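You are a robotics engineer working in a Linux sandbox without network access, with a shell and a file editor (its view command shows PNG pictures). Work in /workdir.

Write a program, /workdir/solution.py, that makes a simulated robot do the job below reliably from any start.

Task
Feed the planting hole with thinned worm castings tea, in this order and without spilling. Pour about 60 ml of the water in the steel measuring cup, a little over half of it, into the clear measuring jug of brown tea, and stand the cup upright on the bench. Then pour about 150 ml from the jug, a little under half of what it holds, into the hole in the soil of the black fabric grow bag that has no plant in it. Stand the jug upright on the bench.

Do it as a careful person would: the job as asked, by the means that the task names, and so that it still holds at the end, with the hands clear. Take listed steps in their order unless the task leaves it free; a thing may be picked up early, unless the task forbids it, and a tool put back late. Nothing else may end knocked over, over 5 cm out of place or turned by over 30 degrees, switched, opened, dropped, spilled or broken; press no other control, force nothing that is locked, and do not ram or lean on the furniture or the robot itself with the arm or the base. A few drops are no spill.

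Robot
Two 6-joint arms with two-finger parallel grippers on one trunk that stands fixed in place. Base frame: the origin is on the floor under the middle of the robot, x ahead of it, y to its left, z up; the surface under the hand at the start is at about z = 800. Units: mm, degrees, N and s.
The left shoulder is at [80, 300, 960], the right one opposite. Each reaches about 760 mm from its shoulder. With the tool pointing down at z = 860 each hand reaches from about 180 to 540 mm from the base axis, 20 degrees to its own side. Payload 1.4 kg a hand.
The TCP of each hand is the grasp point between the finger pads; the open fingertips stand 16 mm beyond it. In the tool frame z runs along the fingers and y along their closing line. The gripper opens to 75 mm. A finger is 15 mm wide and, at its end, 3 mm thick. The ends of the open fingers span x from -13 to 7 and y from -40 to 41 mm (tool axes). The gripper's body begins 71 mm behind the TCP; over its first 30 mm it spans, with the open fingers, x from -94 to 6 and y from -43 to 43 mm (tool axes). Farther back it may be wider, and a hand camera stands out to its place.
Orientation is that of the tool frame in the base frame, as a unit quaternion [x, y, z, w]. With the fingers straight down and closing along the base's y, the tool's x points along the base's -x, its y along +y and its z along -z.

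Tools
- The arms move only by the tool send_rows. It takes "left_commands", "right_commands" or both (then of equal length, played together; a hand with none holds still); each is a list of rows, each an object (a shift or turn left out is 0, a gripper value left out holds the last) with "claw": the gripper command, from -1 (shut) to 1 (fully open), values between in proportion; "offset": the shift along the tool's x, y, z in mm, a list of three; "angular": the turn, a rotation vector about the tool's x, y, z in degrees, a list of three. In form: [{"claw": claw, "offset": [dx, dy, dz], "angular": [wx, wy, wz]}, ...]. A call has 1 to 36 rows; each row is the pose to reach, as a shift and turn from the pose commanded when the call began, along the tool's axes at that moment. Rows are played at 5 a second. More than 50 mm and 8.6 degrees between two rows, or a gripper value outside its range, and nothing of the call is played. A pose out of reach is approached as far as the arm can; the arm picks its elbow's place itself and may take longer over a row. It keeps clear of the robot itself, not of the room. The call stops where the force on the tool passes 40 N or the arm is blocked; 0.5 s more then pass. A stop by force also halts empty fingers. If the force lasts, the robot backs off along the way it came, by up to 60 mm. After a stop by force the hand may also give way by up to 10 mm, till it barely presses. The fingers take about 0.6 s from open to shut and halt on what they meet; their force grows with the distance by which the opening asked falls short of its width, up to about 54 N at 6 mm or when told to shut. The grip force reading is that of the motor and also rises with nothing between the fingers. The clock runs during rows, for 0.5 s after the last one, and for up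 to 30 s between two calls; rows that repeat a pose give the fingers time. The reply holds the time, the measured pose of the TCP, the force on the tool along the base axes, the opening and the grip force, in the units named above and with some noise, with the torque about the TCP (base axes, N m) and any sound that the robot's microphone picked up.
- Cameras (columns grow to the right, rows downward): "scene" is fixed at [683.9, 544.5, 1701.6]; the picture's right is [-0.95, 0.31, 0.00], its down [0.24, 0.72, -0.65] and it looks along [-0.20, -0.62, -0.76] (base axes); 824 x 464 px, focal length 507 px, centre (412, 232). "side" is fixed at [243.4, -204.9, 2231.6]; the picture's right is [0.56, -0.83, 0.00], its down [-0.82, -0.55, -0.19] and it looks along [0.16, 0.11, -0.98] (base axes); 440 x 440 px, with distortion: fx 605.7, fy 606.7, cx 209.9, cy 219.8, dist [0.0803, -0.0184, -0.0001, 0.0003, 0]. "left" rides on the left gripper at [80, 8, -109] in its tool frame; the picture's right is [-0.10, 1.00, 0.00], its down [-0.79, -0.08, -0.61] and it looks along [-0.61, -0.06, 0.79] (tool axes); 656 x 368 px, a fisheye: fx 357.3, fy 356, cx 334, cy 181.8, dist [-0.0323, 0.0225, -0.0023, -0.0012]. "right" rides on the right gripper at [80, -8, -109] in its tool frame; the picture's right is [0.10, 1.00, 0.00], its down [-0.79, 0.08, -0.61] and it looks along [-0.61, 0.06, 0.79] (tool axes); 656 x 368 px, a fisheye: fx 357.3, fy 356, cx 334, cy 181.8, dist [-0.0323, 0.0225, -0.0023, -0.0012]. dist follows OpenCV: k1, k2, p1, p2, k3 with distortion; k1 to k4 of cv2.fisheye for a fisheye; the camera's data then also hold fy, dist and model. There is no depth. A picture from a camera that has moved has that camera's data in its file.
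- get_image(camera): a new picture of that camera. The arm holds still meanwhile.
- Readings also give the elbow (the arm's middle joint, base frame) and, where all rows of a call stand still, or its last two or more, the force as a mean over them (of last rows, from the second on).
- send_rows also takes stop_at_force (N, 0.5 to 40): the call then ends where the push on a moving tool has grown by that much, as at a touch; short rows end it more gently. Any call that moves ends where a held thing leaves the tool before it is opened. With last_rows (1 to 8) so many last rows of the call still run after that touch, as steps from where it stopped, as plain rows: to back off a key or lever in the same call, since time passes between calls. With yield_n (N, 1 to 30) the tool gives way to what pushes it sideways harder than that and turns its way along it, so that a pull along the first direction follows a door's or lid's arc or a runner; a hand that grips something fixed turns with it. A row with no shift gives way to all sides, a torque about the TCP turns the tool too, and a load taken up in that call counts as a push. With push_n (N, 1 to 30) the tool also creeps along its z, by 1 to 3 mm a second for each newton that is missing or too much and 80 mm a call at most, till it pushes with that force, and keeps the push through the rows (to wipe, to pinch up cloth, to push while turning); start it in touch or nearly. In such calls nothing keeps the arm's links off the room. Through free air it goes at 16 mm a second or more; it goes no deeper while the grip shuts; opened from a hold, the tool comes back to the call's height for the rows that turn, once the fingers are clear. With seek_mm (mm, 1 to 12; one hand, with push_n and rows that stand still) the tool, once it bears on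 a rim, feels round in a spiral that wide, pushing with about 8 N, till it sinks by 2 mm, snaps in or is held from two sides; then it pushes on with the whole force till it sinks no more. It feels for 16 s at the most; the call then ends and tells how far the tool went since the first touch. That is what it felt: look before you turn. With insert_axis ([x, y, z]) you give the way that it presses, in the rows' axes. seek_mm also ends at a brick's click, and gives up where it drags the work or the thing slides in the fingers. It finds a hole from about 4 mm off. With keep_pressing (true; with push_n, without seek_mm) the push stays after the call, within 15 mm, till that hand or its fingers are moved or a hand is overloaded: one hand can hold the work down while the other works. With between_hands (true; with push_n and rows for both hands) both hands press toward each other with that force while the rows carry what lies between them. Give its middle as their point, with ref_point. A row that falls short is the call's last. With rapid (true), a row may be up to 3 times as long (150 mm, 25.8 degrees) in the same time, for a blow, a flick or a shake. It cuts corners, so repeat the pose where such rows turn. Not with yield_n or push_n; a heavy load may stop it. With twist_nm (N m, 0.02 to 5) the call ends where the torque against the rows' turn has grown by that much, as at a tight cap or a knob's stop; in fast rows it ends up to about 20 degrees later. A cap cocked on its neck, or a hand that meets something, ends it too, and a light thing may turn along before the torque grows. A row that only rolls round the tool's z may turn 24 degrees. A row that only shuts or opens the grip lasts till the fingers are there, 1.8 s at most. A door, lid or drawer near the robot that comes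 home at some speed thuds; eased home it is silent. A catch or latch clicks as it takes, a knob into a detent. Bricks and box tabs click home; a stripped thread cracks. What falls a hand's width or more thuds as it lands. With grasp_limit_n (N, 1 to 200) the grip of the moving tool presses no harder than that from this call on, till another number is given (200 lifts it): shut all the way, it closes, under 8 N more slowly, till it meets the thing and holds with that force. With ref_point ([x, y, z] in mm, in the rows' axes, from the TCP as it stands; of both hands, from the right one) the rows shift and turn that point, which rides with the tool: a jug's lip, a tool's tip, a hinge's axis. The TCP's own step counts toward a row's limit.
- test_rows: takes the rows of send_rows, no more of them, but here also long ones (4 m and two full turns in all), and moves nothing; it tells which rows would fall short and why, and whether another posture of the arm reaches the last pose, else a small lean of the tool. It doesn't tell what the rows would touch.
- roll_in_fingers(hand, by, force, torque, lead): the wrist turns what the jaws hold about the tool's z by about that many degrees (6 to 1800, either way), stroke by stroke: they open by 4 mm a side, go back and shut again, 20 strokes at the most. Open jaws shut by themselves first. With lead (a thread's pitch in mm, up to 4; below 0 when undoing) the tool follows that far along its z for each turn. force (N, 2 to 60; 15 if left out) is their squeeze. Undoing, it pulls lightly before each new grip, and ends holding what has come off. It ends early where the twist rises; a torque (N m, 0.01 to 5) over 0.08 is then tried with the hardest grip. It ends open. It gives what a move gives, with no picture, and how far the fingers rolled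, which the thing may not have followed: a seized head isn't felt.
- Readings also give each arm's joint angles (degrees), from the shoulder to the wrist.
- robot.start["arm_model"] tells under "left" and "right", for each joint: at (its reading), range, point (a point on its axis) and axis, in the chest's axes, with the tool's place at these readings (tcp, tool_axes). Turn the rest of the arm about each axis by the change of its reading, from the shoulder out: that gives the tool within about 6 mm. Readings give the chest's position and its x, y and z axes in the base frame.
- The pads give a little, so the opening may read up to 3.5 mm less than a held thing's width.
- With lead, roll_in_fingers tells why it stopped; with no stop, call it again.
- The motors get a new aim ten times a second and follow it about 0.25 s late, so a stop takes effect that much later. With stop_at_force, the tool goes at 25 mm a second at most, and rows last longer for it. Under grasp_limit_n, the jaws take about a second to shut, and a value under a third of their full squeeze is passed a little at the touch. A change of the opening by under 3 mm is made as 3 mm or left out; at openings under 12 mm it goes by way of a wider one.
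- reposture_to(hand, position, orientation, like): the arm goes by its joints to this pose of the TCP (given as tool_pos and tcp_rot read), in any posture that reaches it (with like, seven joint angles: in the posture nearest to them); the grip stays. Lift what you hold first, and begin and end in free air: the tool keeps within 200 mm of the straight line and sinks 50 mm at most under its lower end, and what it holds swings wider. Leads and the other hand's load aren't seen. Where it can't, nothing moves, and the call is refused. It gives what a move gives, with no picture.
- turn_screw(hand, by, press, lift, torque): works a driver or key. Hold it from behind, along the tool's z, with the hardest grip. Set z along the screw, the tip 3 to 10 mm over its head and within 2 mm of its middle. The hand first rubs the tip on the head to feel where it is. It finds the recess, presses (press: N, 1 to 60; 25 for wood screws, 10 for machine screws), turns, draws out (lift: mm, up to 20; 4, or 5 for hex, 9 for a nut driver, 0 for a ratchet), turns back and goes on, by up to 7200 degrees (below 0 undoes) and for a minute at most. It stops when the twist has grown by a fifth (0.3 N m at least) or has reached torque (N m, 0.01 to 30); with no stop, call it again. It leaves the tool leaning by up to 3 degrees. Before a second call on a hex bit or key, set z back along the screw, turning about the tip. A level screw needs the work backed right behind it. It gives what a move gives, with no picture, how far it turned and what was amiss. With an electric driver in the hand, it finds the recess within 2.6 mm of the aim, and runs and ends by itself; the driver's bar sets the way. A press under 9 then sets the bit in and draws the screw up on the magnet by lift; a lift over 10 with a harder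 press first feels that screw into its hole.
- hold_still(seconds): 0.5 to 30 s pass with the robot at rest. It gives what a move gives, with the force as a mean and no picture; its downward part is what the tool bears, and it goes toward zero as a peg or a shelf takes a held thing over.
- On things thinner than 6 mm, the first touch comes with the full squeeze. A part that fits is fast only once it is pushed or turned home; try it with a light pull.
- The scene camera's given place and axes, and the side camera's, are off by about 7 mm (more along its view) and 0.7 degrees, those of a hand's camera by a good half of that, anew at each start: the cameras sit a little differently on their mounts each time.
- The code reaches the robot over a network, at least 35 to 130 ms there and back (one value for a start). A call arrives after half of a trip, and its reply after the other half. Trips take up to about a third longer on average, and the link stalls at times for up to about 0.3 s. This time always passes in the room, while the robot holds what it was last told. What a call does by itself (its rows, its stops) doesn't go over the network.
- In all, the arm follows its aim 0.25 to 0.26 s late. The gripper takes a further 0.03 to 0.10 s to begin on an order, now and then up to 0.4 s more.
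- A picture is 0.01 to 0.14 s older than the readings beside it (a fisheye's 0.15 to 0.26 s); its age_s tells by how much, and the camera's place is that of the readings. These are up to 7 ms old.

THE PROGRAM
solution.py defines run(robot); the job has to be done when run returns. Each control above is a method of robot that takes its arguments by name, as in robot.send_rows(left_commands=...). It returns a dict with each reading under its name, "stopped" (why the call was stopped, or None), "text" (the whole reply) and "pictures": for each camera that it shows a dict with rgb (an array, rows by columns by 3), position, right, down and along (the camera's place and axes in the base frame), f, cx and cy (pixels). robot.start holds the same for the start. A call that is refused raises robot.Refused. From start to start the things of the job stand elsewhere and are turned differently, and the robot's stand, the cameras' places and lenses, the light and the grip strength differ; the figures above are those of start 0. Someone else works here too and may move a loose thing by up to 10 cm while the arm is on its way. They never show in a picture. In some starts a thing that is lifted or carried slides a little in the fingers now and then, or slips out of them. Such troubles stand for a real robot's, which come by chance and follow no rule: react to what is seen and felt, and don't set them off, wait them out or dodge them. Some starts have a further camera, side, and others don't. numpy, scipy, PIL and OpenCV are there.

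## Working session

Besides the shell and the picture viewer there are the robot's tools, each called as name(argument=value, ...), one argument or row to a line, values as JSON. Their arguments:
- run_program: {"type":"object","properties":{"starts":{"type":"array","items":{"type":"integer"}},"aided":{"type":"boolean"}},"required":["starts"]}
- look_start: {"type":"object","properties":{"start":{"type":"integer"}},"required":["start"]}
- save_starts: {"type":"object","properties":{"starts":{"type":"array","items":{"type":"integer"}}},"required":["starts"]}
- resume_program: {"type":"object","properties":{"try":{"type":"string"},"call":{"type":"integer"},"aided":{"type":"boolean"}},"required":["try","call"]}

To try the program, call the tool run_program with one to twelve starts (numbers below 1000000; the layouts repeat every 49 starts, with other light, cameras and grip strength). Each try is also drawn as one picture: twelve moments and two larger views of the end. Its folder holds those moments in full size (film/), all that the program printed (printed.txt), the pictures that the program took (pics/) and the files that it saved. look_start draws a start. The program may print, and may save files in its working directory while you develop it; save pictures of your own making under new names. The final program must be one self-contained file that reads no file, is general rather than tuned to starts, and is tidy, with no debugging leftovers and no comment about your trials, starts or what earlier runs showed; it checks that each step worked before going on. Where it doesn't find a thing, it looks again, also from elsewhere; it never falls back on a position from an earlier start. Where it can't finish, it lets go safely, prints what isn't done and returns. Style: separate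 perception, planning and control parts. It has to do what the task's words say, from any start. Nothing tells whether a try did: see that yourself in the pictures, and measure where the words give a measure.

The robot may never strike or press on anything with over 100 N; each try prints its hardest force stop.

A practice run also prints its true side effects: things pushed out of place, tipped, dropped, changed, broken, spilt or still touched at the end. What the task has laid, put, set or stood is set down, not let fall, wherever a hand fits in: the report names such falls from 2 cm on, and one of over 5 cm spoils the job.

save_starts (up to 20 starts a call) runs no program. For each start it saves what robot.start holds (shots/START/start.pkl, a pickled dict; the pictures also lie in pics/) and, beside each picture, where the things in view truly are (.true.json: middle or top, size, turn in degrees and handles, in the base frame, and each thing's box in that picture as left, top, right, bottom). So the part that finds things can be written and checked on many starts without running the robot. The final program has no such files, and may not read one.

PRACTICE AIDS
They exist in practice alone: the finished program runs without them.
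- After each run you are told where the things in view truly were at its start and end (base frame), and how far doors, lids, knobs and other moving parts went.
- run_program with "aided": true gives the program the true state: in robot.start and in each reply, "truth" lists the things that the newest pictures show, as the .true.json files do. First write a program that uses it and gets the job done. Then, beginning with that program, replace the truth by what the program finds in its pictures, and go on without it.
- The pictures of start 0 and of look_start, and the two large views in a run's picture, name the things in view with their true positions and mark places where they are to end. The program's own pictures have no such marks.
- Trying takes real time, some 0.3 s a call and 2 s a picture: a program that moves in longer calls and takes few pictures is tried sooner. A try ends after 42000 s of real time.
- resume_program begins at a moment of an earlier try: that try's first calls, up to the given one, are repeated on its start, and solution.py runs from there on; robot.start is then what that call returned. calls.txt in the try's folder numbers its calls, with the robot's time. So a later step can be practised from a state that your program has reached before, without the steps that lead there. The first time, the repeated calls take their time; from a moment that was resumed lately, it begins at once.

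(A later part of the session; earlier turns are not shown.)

```bash
cd /workdir; mkdir -p dev; cat > dev/summ.py <<'E'
import pickle,json,glob,numpy as np
for s in range(60):
    try: d=pickle.load(open(f'shots/{s}/start.pkl','rb'))
    except: continue
    T={}
    for f in glob.glob(f'shots/{s}/pics/*.true.json'):
        for t in json.load(open(f))['things']: T[t['name']]=t
    c=T['measuring cup'];j=T['measuring jug'];b=T['open grow bag'];r=T['grow bag rim'];be=T['potting bench']
    print(s,'cup',c['centre'],c['size'],c['yaw'],'jug',j['centre'],j['size'],j['yaw'],'bag',b['centre'],b['size'],b['yaw'],r['top_z'],'bench',be['top'],be['yaw'],list(d['pictures'])[3:],[k for k in T if k not in ('measuring cup','measuring jug','open grow bag','grow bag rim','potting bench')])
for s in range(0,60,3):
    try: d=pickle.load(open(f'shots/{s}/start.pkl','rb'))
    except: continue
    p=d['pictures']
    print(s,d['left_tool_pos'],d['right_tool_pos'],d['chest position'],p['scene']['position'],p['scene']['f'],p['scene']['rgb'].shape,p['scene'].get('dist'),p['right']['f'],p['right']['rgb'].shape,p['right'].get('model'),p['right']['position'],p.get('side',{}).get('position'))
E
python3 dev/summ.py
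```

```text
0 cup [426.0, -239.0, 826.0] [165.0, 78.0, 52.0] 121.0 jug [655.0, -226.0, 872.0] [173.0, 120.0, 145.0] -83.0 bag [600.0, 171.0, 877.0] [334.0, 335.0, 153.0] -90.0 1046.0 bench [860.0, -90.0, 800.0] -90.0 ['side'] ['potting scoop']
1 cup [322.0, -68.0, 826.0] [165.0, 78.0, 52.0] 73.0 jug [517.0, -213.0, 872.0] [173.0, 120.0, 145.0] 60.0 bag [500.0, 221.0, 877.0] [334.0, 335.0, 153.0] -90.0 1046.0 bench [760.0, -40.0, 800.0] -90.0 ['side'] ['potting scoop']
2 cup [413.0, -133.0, 826.0] [165.0, 78.0, 52.0] -25.0 jug [586.0, -215.0, 872.0] [173.0, 120.0, 145.0] 96.0 bag [600.0, 171.0, 877.0] [334.0, 335.0, 153.0] -90.0 1046.0 bench [860.0, -90.0, 800.0] -90.0 ['side'] ['potting scoop']
3 cup [370.0, -102.0, 826.0] [165.0, 78.0, 52.0] 159.0 jug [575.0, -48.0, 872.0] [173.0, 120.0, 145.0] -163.0 bag [550.0, 221.0, 877.0] [334.0, 335.0, 153.0] -90.0 1046.0 bench [810.0, -40.0, 800.0] -90.0 ['side'] ['potting scoop', 'plant label', 'mycorrhizae pouch']
4 cup [325.0, -236.0, 826.0] [165.0, 78.0, 52.0] -89.0 jug [506.0, -215.0, 872.0] [173.0, 120.0, 145.0] 122.0 bag [500.0, 170.0, 877.0] [334.0, 335.0, 153.0] -90.0 1046.0 bench [760.0, -90.0, 800.0] -90.0 ['side'] ['potting scoop']
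5 cup [279.0, -125.0, 826.0] [165.0, 78.0, 52.0] -110.0 jug [519.0, -157.0, 872.0] [173.0, 120.0, 145.0] -98.0 bag [500.0, 221.0, 877.0] [334.0, 335.0, 153.0] -90.0 1046.0 bench [760.0, -40.0, 800.0] -90.0 ['side'] ['potting scoop', 'mycorrhizae pouch', 'plant label', 'pouch top']
6 cup [423.0, -226.0, 826.0] [165.0, 78.0, 52.0] -142.0 jug [610.0, -165.0, 872.0] [173.0, 120.0, 145.0] -90.0 bag [550.0, 171.0, 877.0] [334.0, 335.0, 153.0] -90.0 1046.0 bench [810.0, -90.0, 800.0] -90.0 ['side'] ['potting scoop', 'mycorrhizae pouch']
7 cup [341.0, -123.0, 826.0] [165.0, 78.0, 52.0] -135.0 jug [558.0, -141.0, 872.0] [173.0, 120.0, 145.0] -42.0 bag [550.0, 221.0, 877.0] [334.0, 335.0, 153.0] -90.0 1046.0 bench [810.0, -40.0, 800.0] -90.0 ['side'] ['potting scoop', 'plant label', 'mycorrhizae pouch']
8 cup [335.0, -126.0, 826.0] [165.0, 78.0, 52.0] -55.0 jug [535.0, -104.0, 872.0] [173.0, 120.0, 145.0] -97.0 bag [500.0, 221.0, 877.0] [334.0, 335.0, 153.0] -90.0 1046.0 bench [760.0, -40.0, 800.0] -90.0 ['side'] ['potting scoop', 'mycorrhizae pouch', 'plant label', 'pouch top']
9 cup [468.0, -73.0, 826.0] [165.0, 78.0, 52.0] 107.0 jug [610.0, -65.0, 872.0] [173.0, 120.0, 145.0] -90.0 bag [550.0, 270.0, 877.0] [334.0, 335.0, 153.0] -90.0 1046.0 bench [810.0, 10.0, 800.0] -90.0 ['side'] ['dry leaf', 'plant label']
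10 cup [356.0, -39.0, 826.0] [165.0, 78.0, 52.0] -116.0 jug [565.0, -94.0, 872.0] [173.0, 120.0, 145.0] 95.0 bag [500.0, 321.0, 877.0] [334.0, 335.0, 153.0] -90.0 1046.0 bench [760.0, 60.0, 800.0] -90.0 ['side'] ['potting scoop', 'plant label']
11 cup [375.0, -184.0, 826.0] [165.0, 78.0, 52.0] -109.0 jug [629.0, -170.0, 872.0] [173.0, 120.0, 145.0] 72.0 bag [600.0, 121.0, 877.0] [334.0, 335.0, 153.0] -90.0 1046.0 bench [860.0, -140.0, 800.0] -90.0 ['side'] []
12 cup [372.0, -186.0, 826.0] [165.0, 78.0, 52.0] 150.0 jug [591.0, -183.0, 872.0] [173.0, 120.0, 145.0] 84.0 bag [550.0, 171.0, 877.0] [334.0, 335.0, 153.0] -90.0 1046.0 bench [810.0, -90.0, 800.0] -90.0 ['side'] ['potting scoop', 'mycorrhizae pouch']
13 cup [387.0, -215.0, 826.0] [165.0, 78.0, 52.0] -75.0 jug [569.0, -127.0, 872.0] [173.0, 120.0, 145.0] -85.0 bag [500.0, 221.0, 877.0] [334.0, 335.0, 153.0] -90.0 1046.0 bench [760.0, -40.0, 800.0] -90.0 ['side'] ['potting scoop', 'mycorrhizae pouch', 'plant label', 'pouch top']
14 cup [408.0, -86.0, 826.0] [165.0, 78.0, 52.0] 111.0 jug [561.0, -81.0, 872.0] [173.0, 120.0, 145.0] 82.0 bag [500.0, 221.0, 877.0] [334.0, 335.0, 153.0] -90.0 1046.0 bench [760.0, -40.0, 800.0] -90.0 ['side'] ['potting scoop', 'mycorrhizae pouch', 'plant label', 'pouch top']
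15 cup [321.0, -156.0, 826.0] [165.0, 78.0, 52.0] -135.0 jug [521.0, -119.0, 872.0] [173.0, 120.0, 145.0] -76.0 bag [500.0, 221.0, 877.0] [334.0, 335.0, 153.0] -90.0 1046.0 bench [760.0, -40.0, 800.0] -90.0 ['side'] ['potting scoop', 'mycorrhizae pouch', 'plant label', 'pouch top']
16 cup [434.0, -155.0, 826.0] [165.0, 78.0, 52.0] -171.0 jug [655.0, -125.0, 872.0] [173.0, 120.0, 145.0] 81.0 bag [600.0, 221.0, 877.0] [334.0, 335.0, 153.0] -90.0 1046.0 bench [860.0, -40.0, 800.0] -90.0 ['side'] ['potting scoop']
17 cup [381.0, -273.0, 826.0] [165.0, 78.0, 52.0] -106.0 jug [582.0, -171.0, 872.0] [173.0, 120.0, 145.0] 42.0 bag [550.0, 121.0, 877.0] [334.0, 335.0, 153.0] -90.0 1046.0 bench [810.0, -140.0, 800.0] -90.0 ['side'] ['mycorrhizae pouch', 'potting scoop']
18 cup [436.0, -174.0, 826.0] [165.0, 78.0, 52.0] -100.0 jug [589.0, -102.0, 872.0] [173.0, 120.0, 145.0] -1.0 bag [550.0, 221.0, 877.0] [334.0, 335.0, 153.0] -90.0 1046.0 bench [810.0, -40.0, 800.0] -90.0 ['side'] ['potting scoop', 'plant label']
19 cup [338.0, -160.0, 826.0] [165.0, 78.0, 52.0] 11.0 jug [512.0, -136.0, 872.0] [173.0, 120.0, 145.0] 83.0 bag [500.0, 221.0, 877.0] [334.0, 335.0, 153.0] -90.0 1046.0 bench [760.0, -40.0, 800.0] -90.0 ['side'] ['potting scoop', 'mycorrhizae pouch', 'plant label', 'pouch top']
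20 cup [382.0, -230.0, 826.0] [165.0, 78.0, 52.0] -104.0 jug [590.0, -189.0, 872.0] [173.0, 120.0, 145.0] -80.0 bag [550.0, 221.0, 877.0] [334.0, 335.0, 153.0] -90.0 1046.0 bench [810.0, -40.0, 800.0] -90.0 ['side'] ['potting scoop', 'plant label', 'mycorrhizae pouch']
21 cup [302.0, -102.0, 826.0] [165.0, 78.0, 52.0] 149.0 jug [495.0, -96.0, 872.0] [173.0, 120.0, 145.0] 180.0 bag [450.0, 170.0, 877.0] [334.0, 335.0, 153.0] -90.0 1046.0 bench [710.0, -90.0, 800.0] -90.0 ['side'] ['potting scoop', 'mycorrhizae pouch', 'pouch top', 'blueberry plant', 'black nursery pot', 'plant label']
22 cup [358.0, -173.0, 826.0] [165.0, 78.0, 52.0] 14.0 jug [549.0, -177.0, 872.0] [173.0, 120.0, 145.0] -1.0 bag [500.0, 121.0, 877.0] [334.0, 335.0, 153.0] -90.0 1046.0 bench [760.0, -140.0, 800.0] -90.0 ['side'] ['mycorrhizae pouch', 'potting scoop', 'dry leaf', 'pouch top']
23 cup [384.0, -177.0, 826.0] [165.0, 78.0, 52.0] -154.0 jug [567.0, -199.0, 872.0] [173.0, 120.0, 145.0] 78.0 bag [550.0, 221.0, 877.0] [334.0, 335.0, 153.0] -90.0 1046.0 bench [810.0, -40.0, 800.0] -90.0 ['side'] ['potting scoop', 'plant label', 'mycorrhizae pouch']
24 cup [406.0, -117.0, 826.0] [165.0, 78.0, 52.0] 119.0 jug [599.0, -81.0, 872.0] [173.0, 120.0, 145.0] 133.0 bag [600.0, 221.0, 877.0] [334.0, 335.0, 153.0] -90.0 1046.0 bench [860.0, -40.0, 800.0] -90.0 ['side'] ['potting scoop']
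25 cup [342.0, -142.0, 826.0] [165.0, 78.0, 52.0] 66.0 jug [537.0, -297.0, 872.0] [173.0, 120.0, 145.0] -178.0 bag [500.0, 170.0, 877.0] [334.0, 335.0, 153.0] -90.0 1046.0 bench [760.0, -90.0, 800.0] -90.0 ['side'] ['potting scoop', 'dry leaf', 'mycorrhizae pouch', 'pouch top']
26 cup [436.0, -6.0, 826.0] [165.0, 78.0, 52.0] -85.0 jug [592.0, -146.0, 872.0] [173.0, 120.0, 145.0] -77.0 bag [551.0, 272.0, 876.0] [334.0, 335.0, 153.0] -89.0 1045.0 bench [810.0, 10.0, 800.0] -90.0 ['side'] ['potting scoop', 'dry leaf', 'plant label', 'mycorrhizae pouch', 'measuring spoon']
27 cup [358.0, -233.0, 826.0] [165.0, 78.0, 52.0] 134.0 jug [545.0, -156.0, 872.0] [173.0, 120.0, 145.0] -86.0 bag [550.0, 171.0, 877.0] [334.0, 335.0, 153.0] -90.0 1046.0 bench [810.0, -90.0, 800.0] -90.0 ['side'] ['potting scoop', 'mycorrhizae pouch']
28 cup [325.0, -142.0, 826.0] [165.0, 78.0, 52.0] -112.0 jug [553.0, -176.0, 872.0] [173.0, 120.0, 145.0] -90.0 bag [500.0, 221.0, 877.0] [334.0, 335.0, 153.0] -90.0 1046.0 bench [760.0, -40.0, 800.0] -90.0 ['side'] ['potting scoop', 'mycorrhizae pouch', 'plant label', 'pouch top']
29 cup [294.0, -140.0, 826.0] [165.0, 78.0, 52.0] -2.0 jug [527.0, -119.0, 872.0] [173.0, 120.0, 145.0] -163.0 bag [500.0, 221.0, 877.0] [334.0, 335.0, 153.0] -90.0 1046.0 bench [760.0, -40.0, 800.0] -90.0 ['side'] ['potting scoop', 'mycorrhizae pouch', 'plant label', 'pouch top']
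30 cup [346.0, -17.0, 826.0] [165.0, 78.0, 52.0] -120.0 jug [560.0, -37.0, 872.0] [173.0, 120.0, 145.0] 70.0 bag [550.0, 270.0, 877.0] [334.0, 335.0, 153.0] -90.0 1046.0 bench [810.0, 10.0, 800.0] -90.0 ['side'] ['dry leaf', 'potting scoop', 'plant label']
31 cup [331.0, -207.0, 826.0] [165.0, 78.0, 52.0] -79.0 jug [533.0, -172.0, 872.0] [173.0, 120.0, 145.0] -19.0 bag [550.0, 221.0, 877.0] [334.0, 335.0, 153.0] -90.0 1046.0 bench [810.0, -40.0, 800.0] -90.0 ['side'] ['potting scoop', 'plant label', 'mycorrhizae pouch']
32 cup [303.0, -147.0, 826.0] [165.0, 78.0, 52.0] 66.0 jug [534.0, -102.0, 872.0] [173.0, 120.0, 145.0] 10.0 bag [500.0, 221.0, 877.0] [334.0, 335.0, 153.0] -90.0 1046.0 bench [760.0, -40.0, 800.0] -90.0 ['side'] ['potting scoop', 'mycorrhizae pouch', 'plant label', 'pouch top']
33 cup [384.0, -258.0, 826.0] [165.0, 78.0, 52.0] -80.0 jug [540.0, -246.0, 872.0] [173.0, 120.0, 145.0] -84.0 bag [500.0, 171.0, 877.0] [334.0, 335.0, 153.0] -90.0 1046.0 bench [760.0, -90.0, 800.0] -90.0 ['side'] ['dry leaf', 'potting scoop']
34 cup [336.0, -95.0, 826.0] [165.0, 78.0, 52.0] -59.0 jug [581.0, -162.0, 872.0] [173.0, 120.0, 145.0] -42.0 bag [550.0, 221.0, 877.0] [334.0, 335.0, 153.0] -90.0 1046.0 bench [810.0, -40.0, 800.0] -90.0 ['side'] ['potting scoop', 'plant label']
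35 cup [414.0, -219.0, 826.0] [165.0, 78.0, 52.0] -72.0 jug [584.0, -242.0, 872.0] [173.0, 120.0, 145.0] -78.0 bag [550.0, 121.0, 877.0] [334.0, 335.0, 153.0] -90.0 1046.0 bench [810.0, -140.0, 800.0] -90.0 ['side'] ['mycorrhizae pouch', 'potting scoop']
36 cup [316.0, -74.0, 826.0] [165.0, 78.0, 52.0] -43.0 jug [536.0, -98.0, 872.0] [173.0, 120.0, 145.0] -18.0 bag [500.0, 221.0, 877.0] [334.0, 335.0, 153.0] -90.0 1046.0 bench [760.0, -40.0, 800.0] -90.0 ['side'] ['potting scoop', 'mycorrhizae pouch', 'plant label', 'pouch top']
37 cup [486.0, -219.0, 826.0] [165.0, 78.0, 52.0] -108.0 jug [665.0, -225.0, 872.0] [173.0, 120.0, 145.0] 81.0 bag [600.0, 171.0, 877.0] [334.0, 335.0, 153.0] -90.0 1046.0 bench [860.0, -90.0, 800.0] -90.0 ['side'] ['potting scoop']
38 cup [325.0, -68.0, 826.0] [165.0, 78.0, 52.0] -71.0 jug [529.0, -196.0, 872.0] [173.0, 120.0, 145.0] -137.0 bag [500.0, 221.0, 877.0] [334.0, 335.0, 153.0] -90.0 1046.0 bench [760.0, -40.0, 800.0] -90.0 ['side'] ['potting scoop']
39 cup [426.0, -261.0, 826.0] [165.0, 78.0, 52.0] -104.0 jug [563.0, -167.0, 872.0] [173.0, 120.0, 145.0] -86.0 bag [550.0, 171.0, 877.0] [334.0, 335.0, 153.0] -90.0 1046.0 bench [810.0, -90.0, 800.0] -90.0 ['side'] ['potting scoop', 'dry leaf', 'mycorrhizae pouch']
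40 cup [328.0, -192.0, 826.0] [165.0, 78.0, 52.0] 76.0 jug [532.0, -205.0, 872.0] [173.0, 120.0, 145.0] 18.0 bag [500.0, 121.0, 877.0] [334.0, 335.0, 153.0] -90.0 1046.0 bench [760.0, -140.0, 800.0] -90.0 ['side'] ['dry leaf']
41 cup [368.0, -140.0, 826.0] [165.0, 78.0, 52.0] -55.0 jug [545.0, -207.0, 872.0] [173.0, 120.0, 145.0] 71.0 bag [500.0, 171.0, 877.0] [334.0, 335.0, 153.0] -90.0 1046.0 bench [760.0, -90.0, 800.0] -90.0 ['side'] ['dry leaf', 'potting scoop']
42 cup [445.0, -227.0, 826.0] [165.0, 78.0, 52.0] -134.0 jug [660.0, -127.0, 872.0] [173.0, 120.0, 145.0] -81.0 bag [600.0, 221.0, 877.0] [334.0, 335.0, 153.0] -90.0 1046.0 bench [860.0, -40.0, 800.0] -90.0 ['side'] ['potting scoop']
43 cup [295.0, -153.0, 826.0] [165.0, 78.0, 52.0] -81.0 jug [527.0, -125.0, 872.0] [173.0, 120.0, 145.0] -20.0 bag [500.0, 221.0, 877.0] [334.0, 335.0, 153.0] -90.0 1046.0 bench [760.0, -40.0, 800.0] -90.0 ['side'] ['potting scoop', 'mycorrhizae pouch', 'plant label', 'pouch top']
44 cup [360.0, -267.0, 826.0] [165.0, 78.0, 52.0] -131.0 jug [579.0, -133.0, 872.0] [173.0, 120.0, 145.0] 104.0 bag [550.0, 171.0, 877.0] [334.0, 335.0, 153.0] -90.0 1046.0 bench [810.0, -90.0, 800.0] -90.0 ['side'] ['potting scoop', 'mycorrhizae pouch']
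45 cup [320.0, -120.0, 826.0] [165.0, 78.0, 52.0] 58.0 jug [525.0, -172.0, 872.0] [173.0, 120.0, 145.0] 88.0 bag [500.0, 221.0, 877.0] [334.0, 335.0, 153.0] -90.0 1046.0 bench [760.0, -40.0, 800.0] -90.0 ['side'] ['potting scoop']
46 cup [368.0, -220.0, 826.0] [165.0, 78.0, 52.0] -105.0 jug [575.0, -129.0, 872.0] [173.0, 120.0, 145.0] 153.0 bag [550.0, 171.0, 877.0] [334.0, 335.0, 153.0] -90.0 1046.0 bench [810.0, -90.0, 800.0] -90.0 ['side'] ['potting scoop', 'dry leaf', 'mycorrhizae pouch']
47 cup [323.0, -66.0, 826.0] [165.0, 78.0, 52.0] -143.0 jug [530.0, -139.0, 872.0] [173.0, 120.0, 145.0] -73.0 bag [500.0, 221.0, 877.0] [334.0, 335.0, 153.0] -90.0 1046.0 bench [760.0, -40.0, 800.0] -90.0 ['side'] ['potting scoop', 'mycorrhizae pouch', 'plant label', 'pouch top']
48 cup [394.0, -68.0, 826.0] [165.0, 78.0, 52.0] 164.0 jug [640.0, -64.0, 872.0] [173.0, 120.0, 145.0] -170.0 bag [600.0, 221.0, 877.0] [334.0, 335.0, 153.0] -90.0 1046.0 bench [860.0, -40.0, 800.0] -90.0 ['side'] ['potting scoop']
49 cup [426.0, -239.0, 826.0] [165.0, 78.0, 52.0] 121.0 jug [655.0, -226.0, 872.0] [173.0, 120.0, 145.0] -83.0 bag [600.0, 171.0, 877.0] [334.0, 335.0, 153.0] -90.0 1046.0 bench [860.0, -90.0, 800.0] -90.0 ['side'] ['potting scoop']
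50 cup [322.0, -68.0, 826.0] [165.0, 78.0, 52.0] 73.0 jug [517.0, -213.0, 872.0] [173.0, 120.0, 145.0] 60.0 bag [500.0, 221.0, 877.0] [334.0, 335.0, 153.0] -90.0 1046.0 bench [760.0, -40.0, 800.0] -90.0 ['side'] ['potting scoop']
51 cup [413.0, -133.0, 826.0] [165.0, 78.0, 52.0] -25.0 jug [586.0, -215.0, 872.0] [173.0, 120.0, 145.0] 96.0 bag [600.0, 171.0, 877.0] [334.0, 335.0, 153.0] -90.0 1046.0 bench [860.0, -90.0, 800.0] -90.0 ['side'] ['potting scoop']
52 cup [370.0, -102.0, 826.0] [165.0, 78.0, 52.0] 159.0 jug [575.0, -48.0, 872.0] [173.0, 120.0, 145.0] -163.0 bag [550.0, 221.0, 877.0] [334.0, 335.0, 153.0] -90.0 1046.0 bench [810.0, -40.0, 800.0] -90.0 ['side'] ['potting scoop', 'plant label', 'mycorrhizae pouch']
53 cup [325.0, -236.0, 826.0] [165.0, 78.0, 52.0] -89.0 jug [506.0, -215.0, 872.0] [173.0, 120.0, 145.0] 122.0 bag [500.0, 171.0, 877.0] [334.0, 335.0, 153.0] -90.0 1046.0 bench [760.0, -90.0, 800.0] -90.0 ['side'] ['dry leaf', 'potting scoop']
54 cup [279.0, -125.0, 826.0] [165.0, 78.0, 52.0] -110.0 jug [519.0, -157.0, 872.0] [173.0, 120.0, 145.0] -98.0 bag [500.0, 221.0, 877.0] [334.0, 335.0, 153.0] -90.0 1046.0 bench [760.0, -40.0, 800.0] -90.0 ['side'] ['potting scoop', 'mycorrhizae pouch', 'plant label', 'pouch top']
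55 cup [423.0, -226.0, 826.0] [165.0, 78.0, 52.0] -142.0 jug [610.0, -165.0, 872.0] [173.0, 120.0, 145.0] -90.0 bag [550.0, 171.0, 877.0] [334.0, 335.0, 153.0] -90.0 1046.0 bench [810.0, -90.0, 800.0] -90.0 ['side'] ['potting scoop', 'mycorrhizae pouch']
56 cup [341.0, -123.0, 826.0] [165.0, 78.0, 52.0] -135.0 jug [558.0, -141.0, 872.0] [173.0, 120.0, 145.0] -42.0 bag [550.0, 221.0, 877.0] [334.0, 335.0, 153.0] -90.0 1046.0 bench [810.0, -40.0, 800.0] -90.0 ['side'] ['potting scoop', 'plant label', 'mycorrhizae pouch']
57 cup [335.0, -126.0, 826.0] [165.0, 78.0, 52.0] -55.0 jug [535.0, -104.0, 872.0] [173.0, 120.0, 145.0] -97.0 bag [500.0, 221.0, 877.0] [334.0, 335.0, 153.0] -90.0 1046.0 bench [760.0, -40.0, 800.0] -90.0 ['side'] ['potting scoop', 'mycorrhizae pouch', 'plant label', 'pouch top']
58 cup [468.0, -73.0, 826.0] [165.0, 78.0, 52.0] 107.0 jug [610.0, -65.0, 872.0] [173.0, 120.0, 145.0] -90.0 bag [550.0, 270.0, 877.0] [334.0, 335.0, 153.0] -90.0 1046.0 bench [810.0, 10.0, 800.0] -90.0 ['side'] ['dry leaf', 'potting scoop', 'plant label']
59 cup [356.0, -39.0, 826.0] [165.0, 78.0, 52.0] -116.0 jug [565.0, -94.0, 872.0] [173.0, 120.0, 145.0] 95.0 bag [500.0, 321.0, 877.0] [334.0, 335.0, 153.0] -90.0 1046.0 bench [760.0, 60.0, 800.0] -90.0 ['side'] ['potting scoop', 'plant label']
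0 [305.6, 297.7, 884.7] [393.8, -300.9, 884.4] [-0.0, 0.1, 960.0] [ 683.9  544.5 1701.6] 506.9 (464, 824, 3) None 357.3 (368, 656, 3) fisheye [ 315.9 -308.3  994.5] [ 243.4 -204.9 2231.6]
3 [293.4, 378.3, 885.1] [398.6, -299.6, 884.6] [-0.1, -0.2, 960.0] [ 885.1 -348.4 1647.6] 621.1 (464, 824, 3) None 357.3 (368, 656, 3) fisheye [ 318.6 -306.4  993.3] [ 282.4 -145.9 1864.4]
6 [381.2, 407.2, 885.6] [397.0, -298.8, 884.4] [-0.1, -0.0, 960.0] [1037.4  -17.  1688.8] 632.8 (464, 824, 3) None 357.3 (368, 656, 3) fisheye [ 317.5 -307.   993.7] [ 316.7  -58.  1900.8]
9 [499.8, 298.6, 893.7] [396.3, -303.1, 884.1] [-0.0, 0.1, 960.0] [ 872.4 -601.9 1985.9] 637.4 (464, 824, 3) None 357.3 (368, 656, 3) fisheye [ 317.3 -309.2  993.7] [ 180.6  -97.8 1852.6]
12 [378.7, 409.5, 885.9] [397.5, -296.7, 884.3] [0.1, 0.1, 960.1] [1017.2  -91.2 1674.1] 622.9 (464, 824, 3) None 357.3 (368, 656, 3) fisheye [ 318.1 -305.5  993.4] [ 156.2  115.8 1872.5]
15 [236.9, 462.8, 1034.1] [397.6, -298.6, 884.3] [0.0, -0.1, 960.1] [ 447.  -418.9 1758.6] 607.1 (464, 824, 3) None 357.3 (368, 656, 3) fisheye [ 317.9 -306.3  993.3] [ 310.5  314.4 1887.3]
18 [294.4, 378.4, 885.1] [393.4, -301.7, 884.1] [-0.1, -0.1, 960.1] [ 897.  -384.  1645.2] 621.8 (464, 824, 3) None 357.3 (368, 656, 3) fisheye [ 315.8 -308.5  994.7] [ 215.6 -183.3 1843. ]
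21 [379.1, 409.7, 886.5] [397.1, -300.7, 884.5] [0.2, -0.1, 960.1] [ 858.1  219.6 1707.5] 617.2 (464, 824, 3) None 357.3 (368, 656, 3) fisheye [ 317.6 -308.5  993.9] [ 143.9  -86.1 1865.4]
24 [379.5, 407.2, 884.9] [398.7, -297.0, 884.0] [0.1, -0.0, 960.0] [ 974.7 -368.1 1588.2] 584.7 (464, 824, 3) None 357.3 (368, 656, 3) fisheye [ 318.8 -305.3  992.8] [ 259.5  118.9 1876.5]
27 [375.4, 404.9, 891.0] [394.1, -300.8, 884.7] [0.0, -0.1, 959.9] [ 590.2  644.3 1656.8] 627.7 (464, 824, 3) None 357.3 (368, 656, 3) fisheye [ 315.9 -308.4  994.9] [ 214.4  175.5 1886.6]
30 [498.9, 300.3, 887.8] [396.5, -298.3, 884.4] [0.0, -0.1, 959.9] [ 203.7 -386.9 1746.5] 512.0 (464, 824, 3) None 357.3 (368, 656, 3) fisheye [ 317.4 -306.4  993.8] [ 751.  -844.4 1762.1]
33 [378.3, 408.5, 884.5] [305.6, -300.5, 884.3] [-0.1, 0.2, 960.0] [ 948.4  155.8 1738.9] 612.3 (464, 824, 3) None 357.3 (368, 656, 3) fisheye [ 226.1 -307.3  993.7] [ 331.9  268.8 1905.3]
36 [236.6, 461.9, 1034.1] [397.0, -300.7, 884.2] [-0.0, -0.1, 960.1] [ 656.9 -566.2 2035.8] 637.4 (464, 824, 3) None 357.3 (368, 656, 3) fisheye [ 317.4 -308.4  993.4] [ 297.9  -80.3 1909.9]
39 [378.3, 408.4, 883.8] [393.8, -300.7, 884.3] [0.1, 0.0, 960.1] [1021.8 -241.4 1664.5] 637.4 (464, 824, 3) None 357.3 (368, 656, 3) fisheye [ 315.8 -308.2  994.7] [ 332.2  149.5 1915.5]
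42 [378.9, 409.8, 884.9] [396.6, -298.3, 884.4] [-0.1, -0.0, 960.2] [1045.1 -179.8 1678.4] 602.8 (464, 824, 3) None 357.3 (368, 656, 3) fisheye [ 317.3 -306.6  993.8] [ 584.6  247.3 1891.7]
45 [236.2, 463.7, 1034.9] [308.2, -298.6, 884.4] [-0.2, 0.1, 960.0] [ 134.1 -431.  1723.1] 538.4 (464, 824, 3) None 357.3 (368, 656, 3) fisheye [ 228.3 -306.9  993.2] [ 109.1  207.9 1881. ]
48 [379.7, 408.5, 885.1] [396.3, -302.9, 884.0] [0.0, -0.2, 959.9] [1073.4 -187.6 1603.2] 596.2 (464, 824, 3) None 357.3 (368, 656, 3) fisheye [ 317.1 -309.2  993.6] [ 258.2 -172.8 1849.5]
51 [307.6, 299.9, 885.3] [397.0, -301.4, 884.6] [-0.0, 0.0, 960.0] [ 656.2 -531.2 1665.7] 541.6 (464, 824, 3) None 357.3 (368, 656, 3) fisheye [ 317.6 -308.9  994.1] [ 686.1   41.6 1867.2]
54 [236.6, 462.8, 1034.4] [398.1, -299.2, 884.6] [-0.0, 0.1, 960.1] [ 984.4 -457.2 1950.6] 637.4 (464, 824, 3) None 357.3 (368, 656, 3) fisheye [ 318.  -306.5  993.8] [  57.    -9.  1870.5]
57 [236.6, 462.4, 1034.7] [396.8, -299.0, 884.5] [-0.2, -0.1, 960.0] [ 974.    76.1 1675.7] 593.4 (464, 824, 3) None 357.3 (368, 656, 3) fisheye [ 317.5 -306.2  993.8] [  65.9   -9.6 1863.3]
```

```bash
cd /workdir; cat > dev/mont.py <<'E'
import sys,cv2,numpy as np
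def mont(files,out,cols=2,scale=1.0,labels=None):
    ims=[cv2.imread(f) if isinstance(f,str) else f for f in files]
    ims=[cv2.resize(i,None,fx=scale,fy=scale,interpolation=cv2.INTER_AREA if scale<1 else cv2.INTER_CUBIC) for i in ims]
    h=max(i.shape[0] for i in ims);w=max(i.shape[1] for i in ims)
    rows=(len(ims)+cols-1)//cols
    M=np.zeros((rows*h,cols*w,3),np.uint8)
    for k,i in enumerate(ims):
        r,c=divmod(k,cols);M[r*h:r*h+i.shape[0],c*w:c*w+i.shape[1]]=i
        l=labels[k] if labels else (files[k][-28:] if isinstance(files[k],str) else str(k))
        cv2.putText(M,str(l),(c*w+4,r*h+14),0,0.45,(0,255,255),1)
    cv2.imwrite(out,M)
if __name__=='__main__':
    mont(sys.argv[4:],sys.argv[1],int(sys.argv[2]),float(sys.argv[3]))
E
python3 dev/mont.py /tmp/m.png 2 1 shots/{1,3,5,9,21,30}/pics/000_scene.png;python3 dev/mont.py /tmp/m2.png 4 1 shots/{1,3,5,9,21,30,25,42}/pics/000_side.png
```

```text
(no output)
```

View /tmp/m.png

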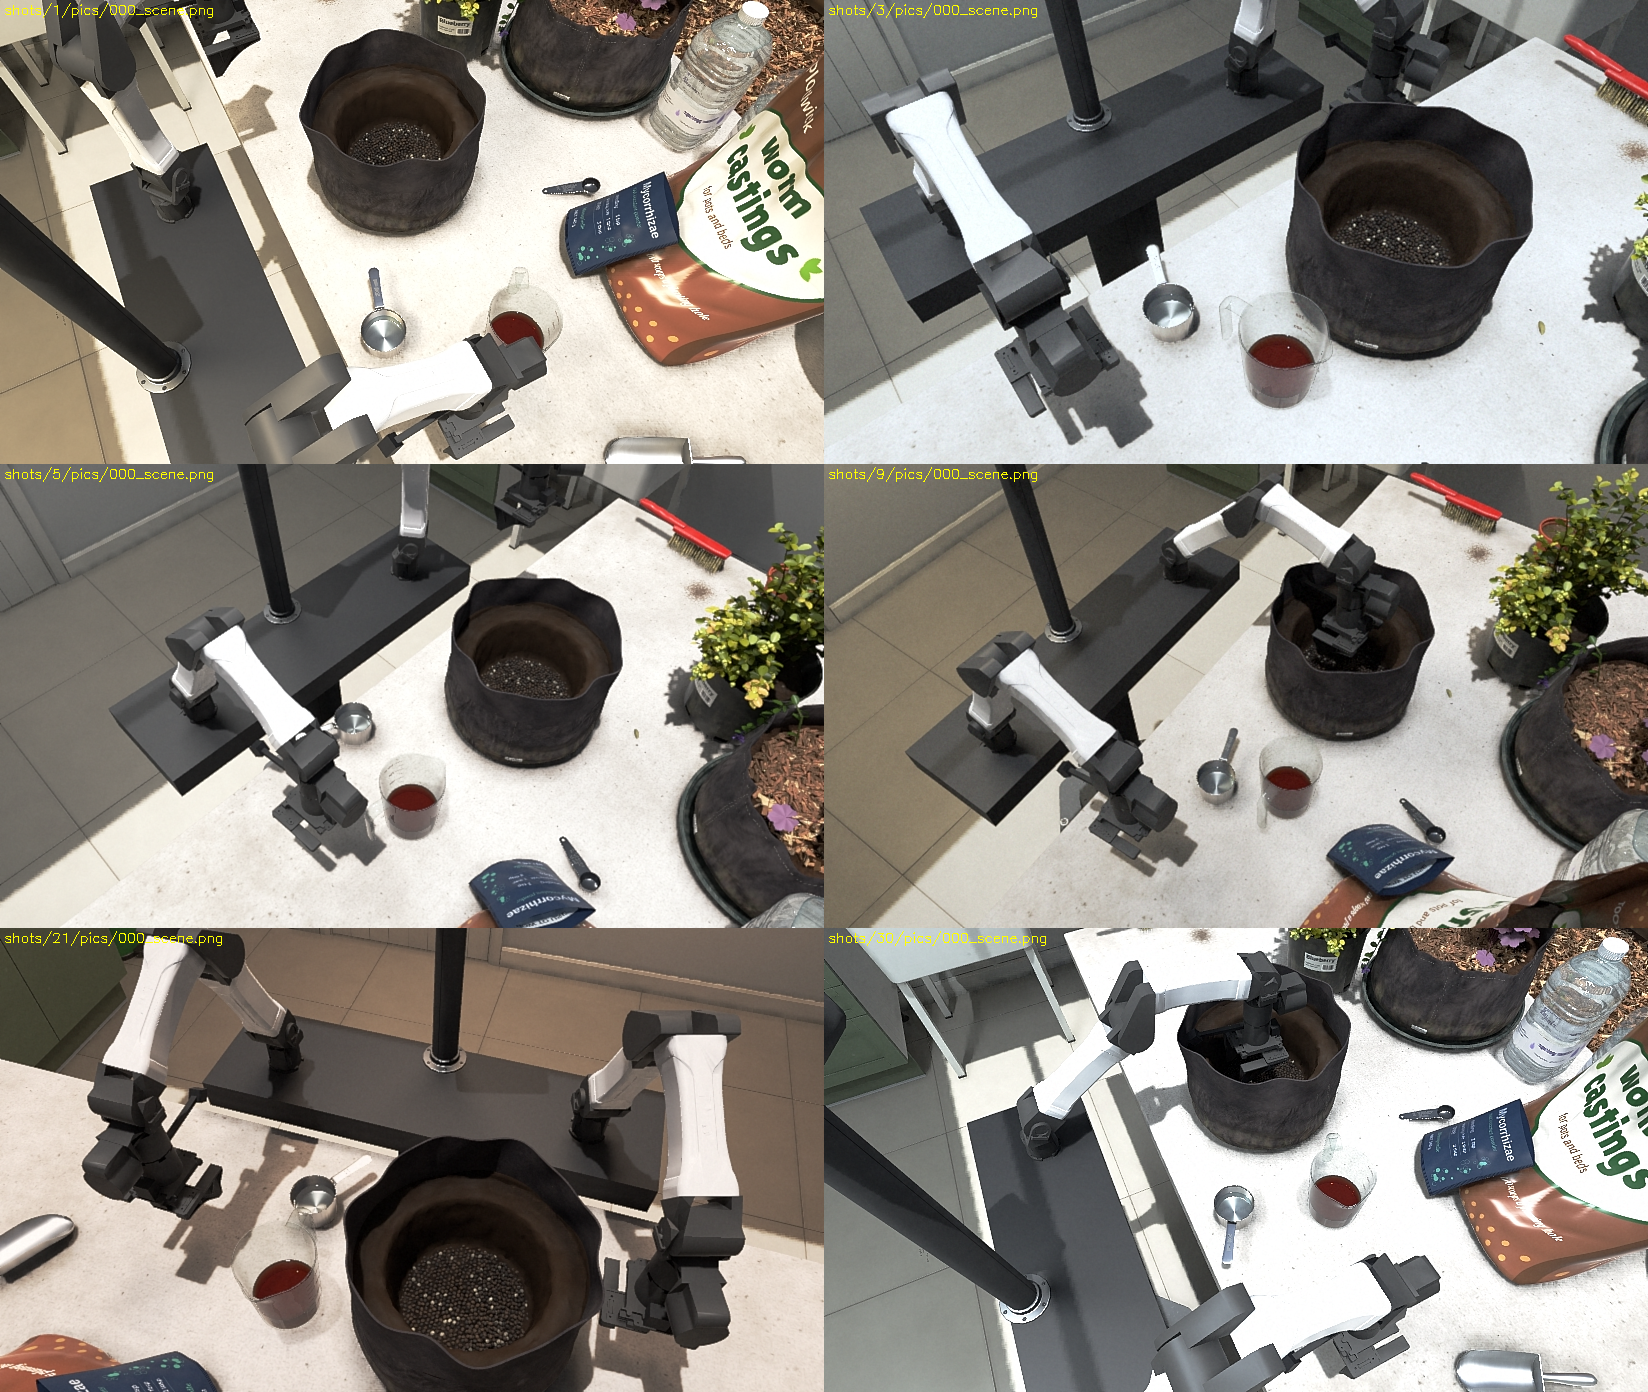

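View /tmp/m2.png

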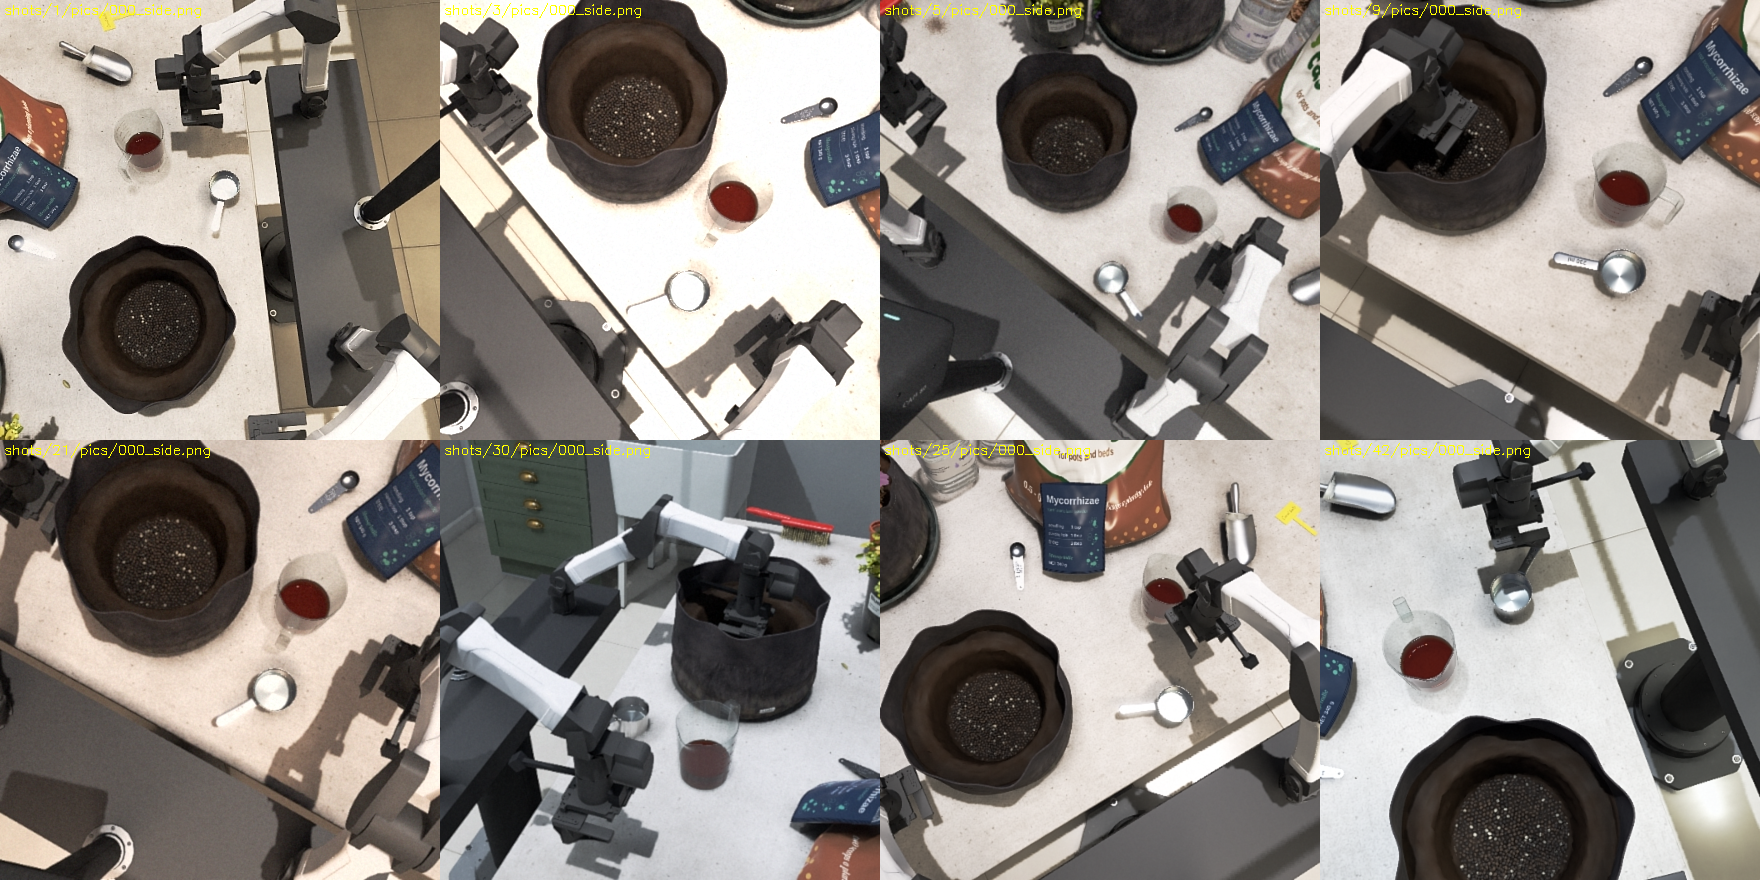

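```bash
cd /workdir; cat > dev/crops.py <<'E'
import json,cv2,numpy as np,sys
sys.path.insert(0,'dev')
from mont import mont
ims=[];labs=[]
for s in [3,7,9,12,14,18,21,24,27,32,36,48]:
    for t in json.load(open(f'shots/{s}/pics/000_scene.true.json'))['things']:
        if t['name']=='measuring jug':
            b=t['box'];cx=(b[0]+b[2])//2;cy=(b[1]+b[3])//2
            im=cv2.copyMakeBorder(cv2.imread(f'shots/{s}/pics/000_scene.png'),100,100,100,100,0)
            ims.append(im[cy+30:cy+170,cx+30:cx+170]);labs.append(f"{s} yaw{t['yaw']}")
mont(ims,'/tmp/m.png',4,3,labs)
E
python3 dev/crops.py
cat > solution.py <<'E'
import time
def run(robot):
    print(robot.start.get('truth'))
    print([a for a in dir(robot) if not a.startswith('_')])
    r=robot.send_rows(right_commands=[{"offset":[0,0,-25*(i+1)]} for i in range(8)])
    print(r['text']); print(r.keys(), r['pictures'].keys()); print(r.get('truth'))
    r=robot.hold_still(seconds=1)
    print(r['text']); print(r.keys(), r['pictures'].keys())
    r=robot.get_image(camera='right')
    print(r['text']); print(r.keys(), r['pictures'].keys()); print(r.get('truth'))
    r=robot.test_rows(right_commands=[{"offset":[-500,0,0]}])
    print(r)
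E
```

```text
(no output)
```

View /tmp/m.png

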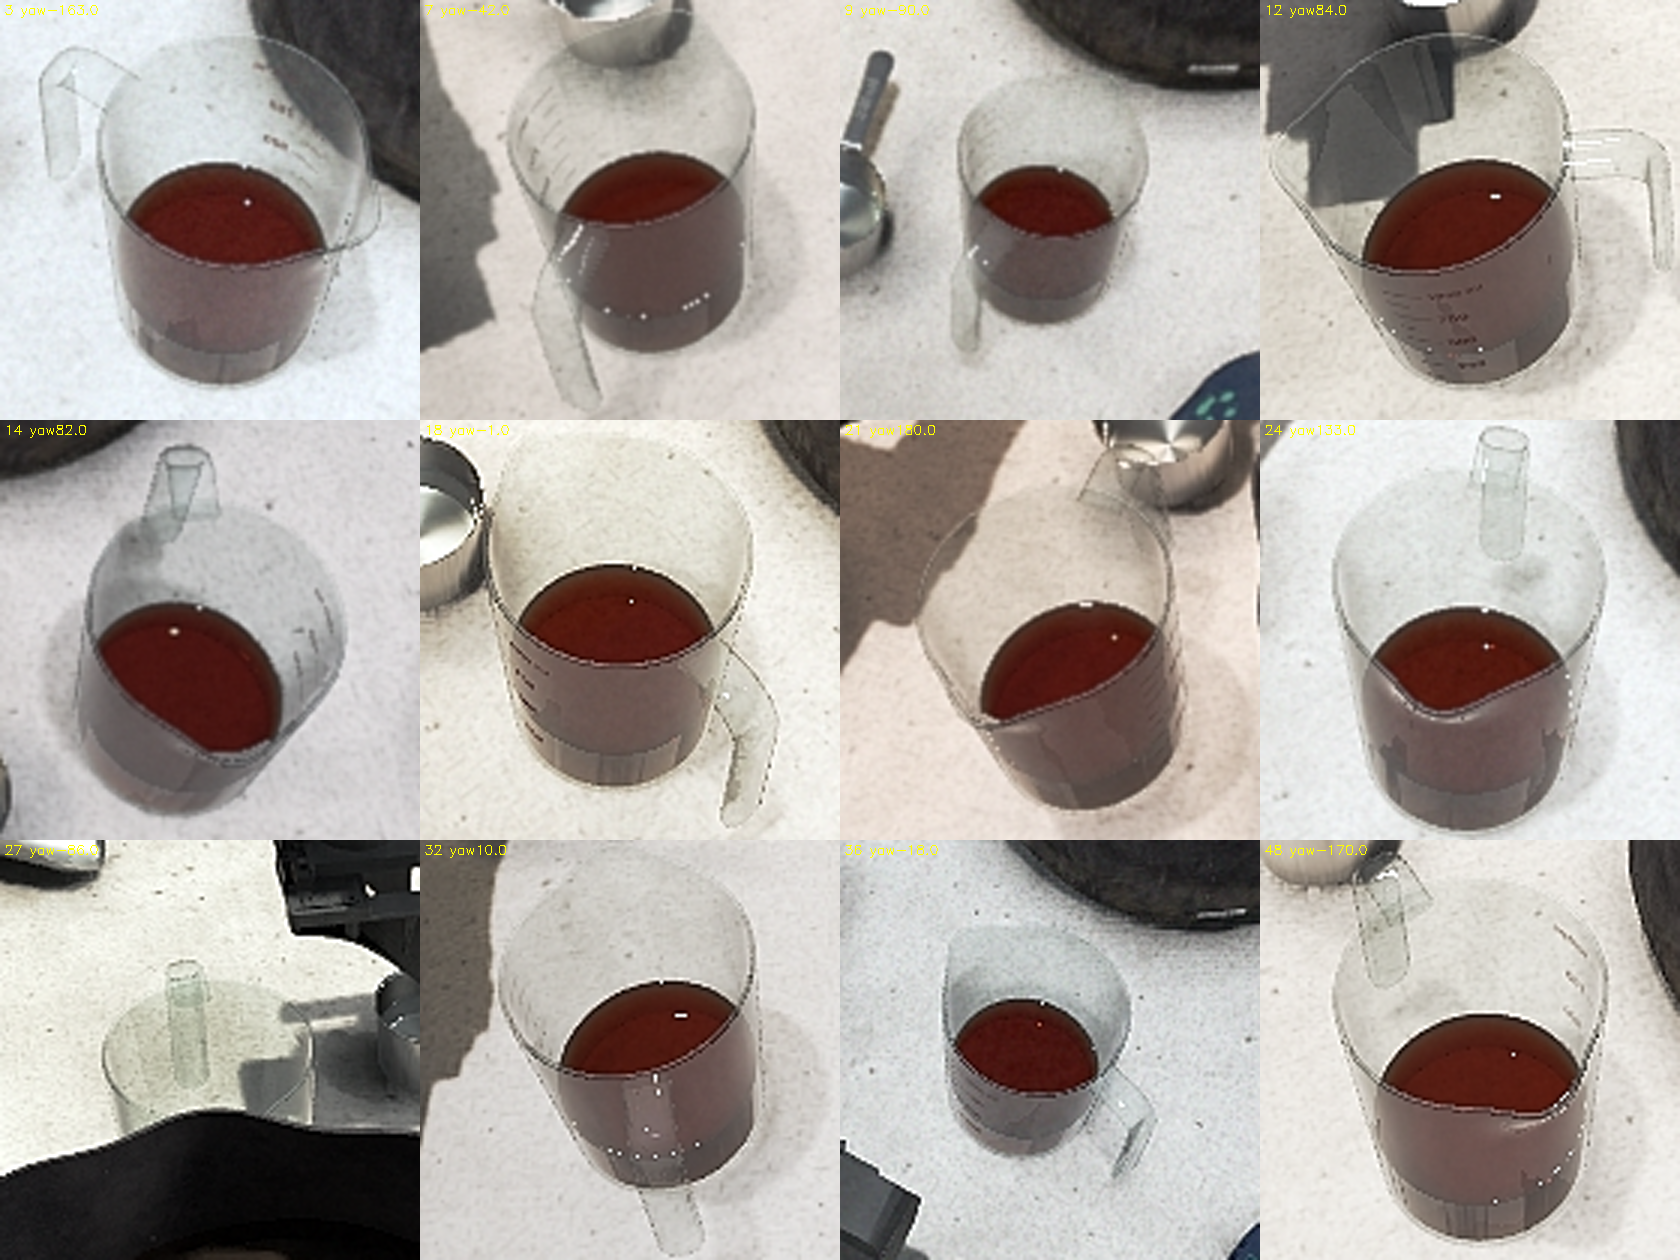

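run_program(
  starts=[0],
  aided=true,
)

```text
start 0: the program ran to its end; ended at 4 s after 4 calls; force stops 0; side effects: none; picture: runs/004_start0/film.png
truly, at the start (base frame, mm): measuring cup middle [426.0, -239.0, 826.0], turned 121.0 degrees; measuring jug middle [655.0, -226.0, 872.0], turned -83.0 degrees; potting bench top [860.0, -90.0, 800.0], turned -90.0 degrees; open grow bag middle [600.0, 171.0, 877.0], turned -90.0 degrees; grow bag rim middle [600.0, 170.0, 993.0]; potting scoop middle [735.0, -570.0, 821.0], turned -28.0 degrees
truly, at the end (base frame, mm): measuring cup middle [426.0, -239.0, 826.0], turned 121.0 degrees; measuring jug middle [655.0, -226.0, 872.0], turned -83.0 degrees; potting bench top [860.0, -90.0, 800.0], turned -90.0 degrees; open grow bag middle [600.0, 171.0, 877.0], turned -90.0 degrees; grow bag rim middle [600.0, 170.0, 993.0]
0, 1.0]]
dict_keys(['stopped', 'text', 'time', 'left_tool_pos', 'left_tcp_rot', 'left_force', 'left_mean force', 'left_moment', 'left_opening', 'left_grip_force', 'left_joint angles', 'left_elbow', 'right_tool_pos', 'right_tcp_rot', 'right_force', 'right_mean force', 'right_moment', 'right_opening', 'right_grip_force', 'right_joint angles', 'right_elbow', 'chest position', 'chest axes', 'truth', 'pictures']) dict_keys([])
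taken
dict_keys(['stopped', 'text', 'taken', 'truth', 'pictures']) dict_keys(['right'])
[{'name': 'measuring cup', 'centre': [426.0, -239.0, 826.0], 'size': [165.0, 78.0, 52.0], 'yaw': 121.0, 'tilt': 0, 'foot_top_z': [800.0, 852.0], 'handles': [[401.0, -197.0, 850.0]]}, {'name': 'measuring jug', 'centre': [655.0, -226.0, 872.0], 'size': [173.0, 120.0, 145.0], 'yaw': -83.0, 'tilt': 0, 'foot_top_z': [800.0, 945.0], 'handles': [[664.0, -305.0, 880.0]]}, {'name': 'potting bench', 'top': [860.0, -90.0, 800.0], 'size': [2040.0, 1020.0], 'yaw': -90.0}, {'name': 'open grow bag', 'centre': [600.0, 171.0, 877.0], 'size': [334.0, 335.0, 153.0], 'yaw': -90.0, 'tilt': 0, 'foot_top_z': [800.0, 954.0]}, {'name': 'grow bag rim', 'centre': [600.0, 170.0, 993.0], 'corners': [[762.0, 210.0, 1035.0], [580.0, 331.0, 949.0], [426.0, 191.0, 1037.0], [620.0, 3.0, 1034.0]], 'top_z': 1046.0}]
{'stopped': None, 'text': 'right hand would fall short: row 1 (row 1: joint 4 at its end (1 is at the shoulder); short by 491.0 mm and 0.0 degrees; no clear posture reaches the last pose from here)', 'right hand would fall short': 'row 1 (row 1: joint 4 at its end (1 is at the shoulder); short by 491.0 mm and 0.0 degrees; no clear posture reaches the last pose from here)', 'truth': [{'name': 'measuring cup', 'centre': [426.0, -239.0, 826.0], 'size': [165.0, 78.0, 52.0], 'yaw': 121.0, 'tilt': 0, 'foot_top_z': [800.0, 852.0], 'handles': [[401.0, -197.0, 850.0]]}, {'name': 'measuring jug', 'centre': [655.0, -226.0, 872.0], 'size': [173.0, 120.0, 145.0], 'yaw': -83.0, 'tilt': 0, 'foot_top_z': [800.0, 945.0], 'handles': [[664.0, -305.0, 880.0]]}, {'name': 'potting bench', 'top': [860.0, -90.0, 800.0], 'size': [2040.0, 1020.0], 'yaw': -90.0}, {'name': 'open grow bag', 'centre': [600.0, 171.0, 877.0], 'size': [334.0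, 335.0, 153.0], 'yaw': -90.0, 'tilt': 0, 'foot_top_z': [800.0, 954.0]}, {'name': 'grow bag rim', 'centre': [600.0, 170.0, 993.0], 'corners': [[762.0, 210.0, 1035.0], [580.0, 331.0, 949.0], [426.0, 191.0, 1037.0], [620.0, 3.0, 1034.0]], 'top_z': 1046.0}], 'pictures': {}}
```

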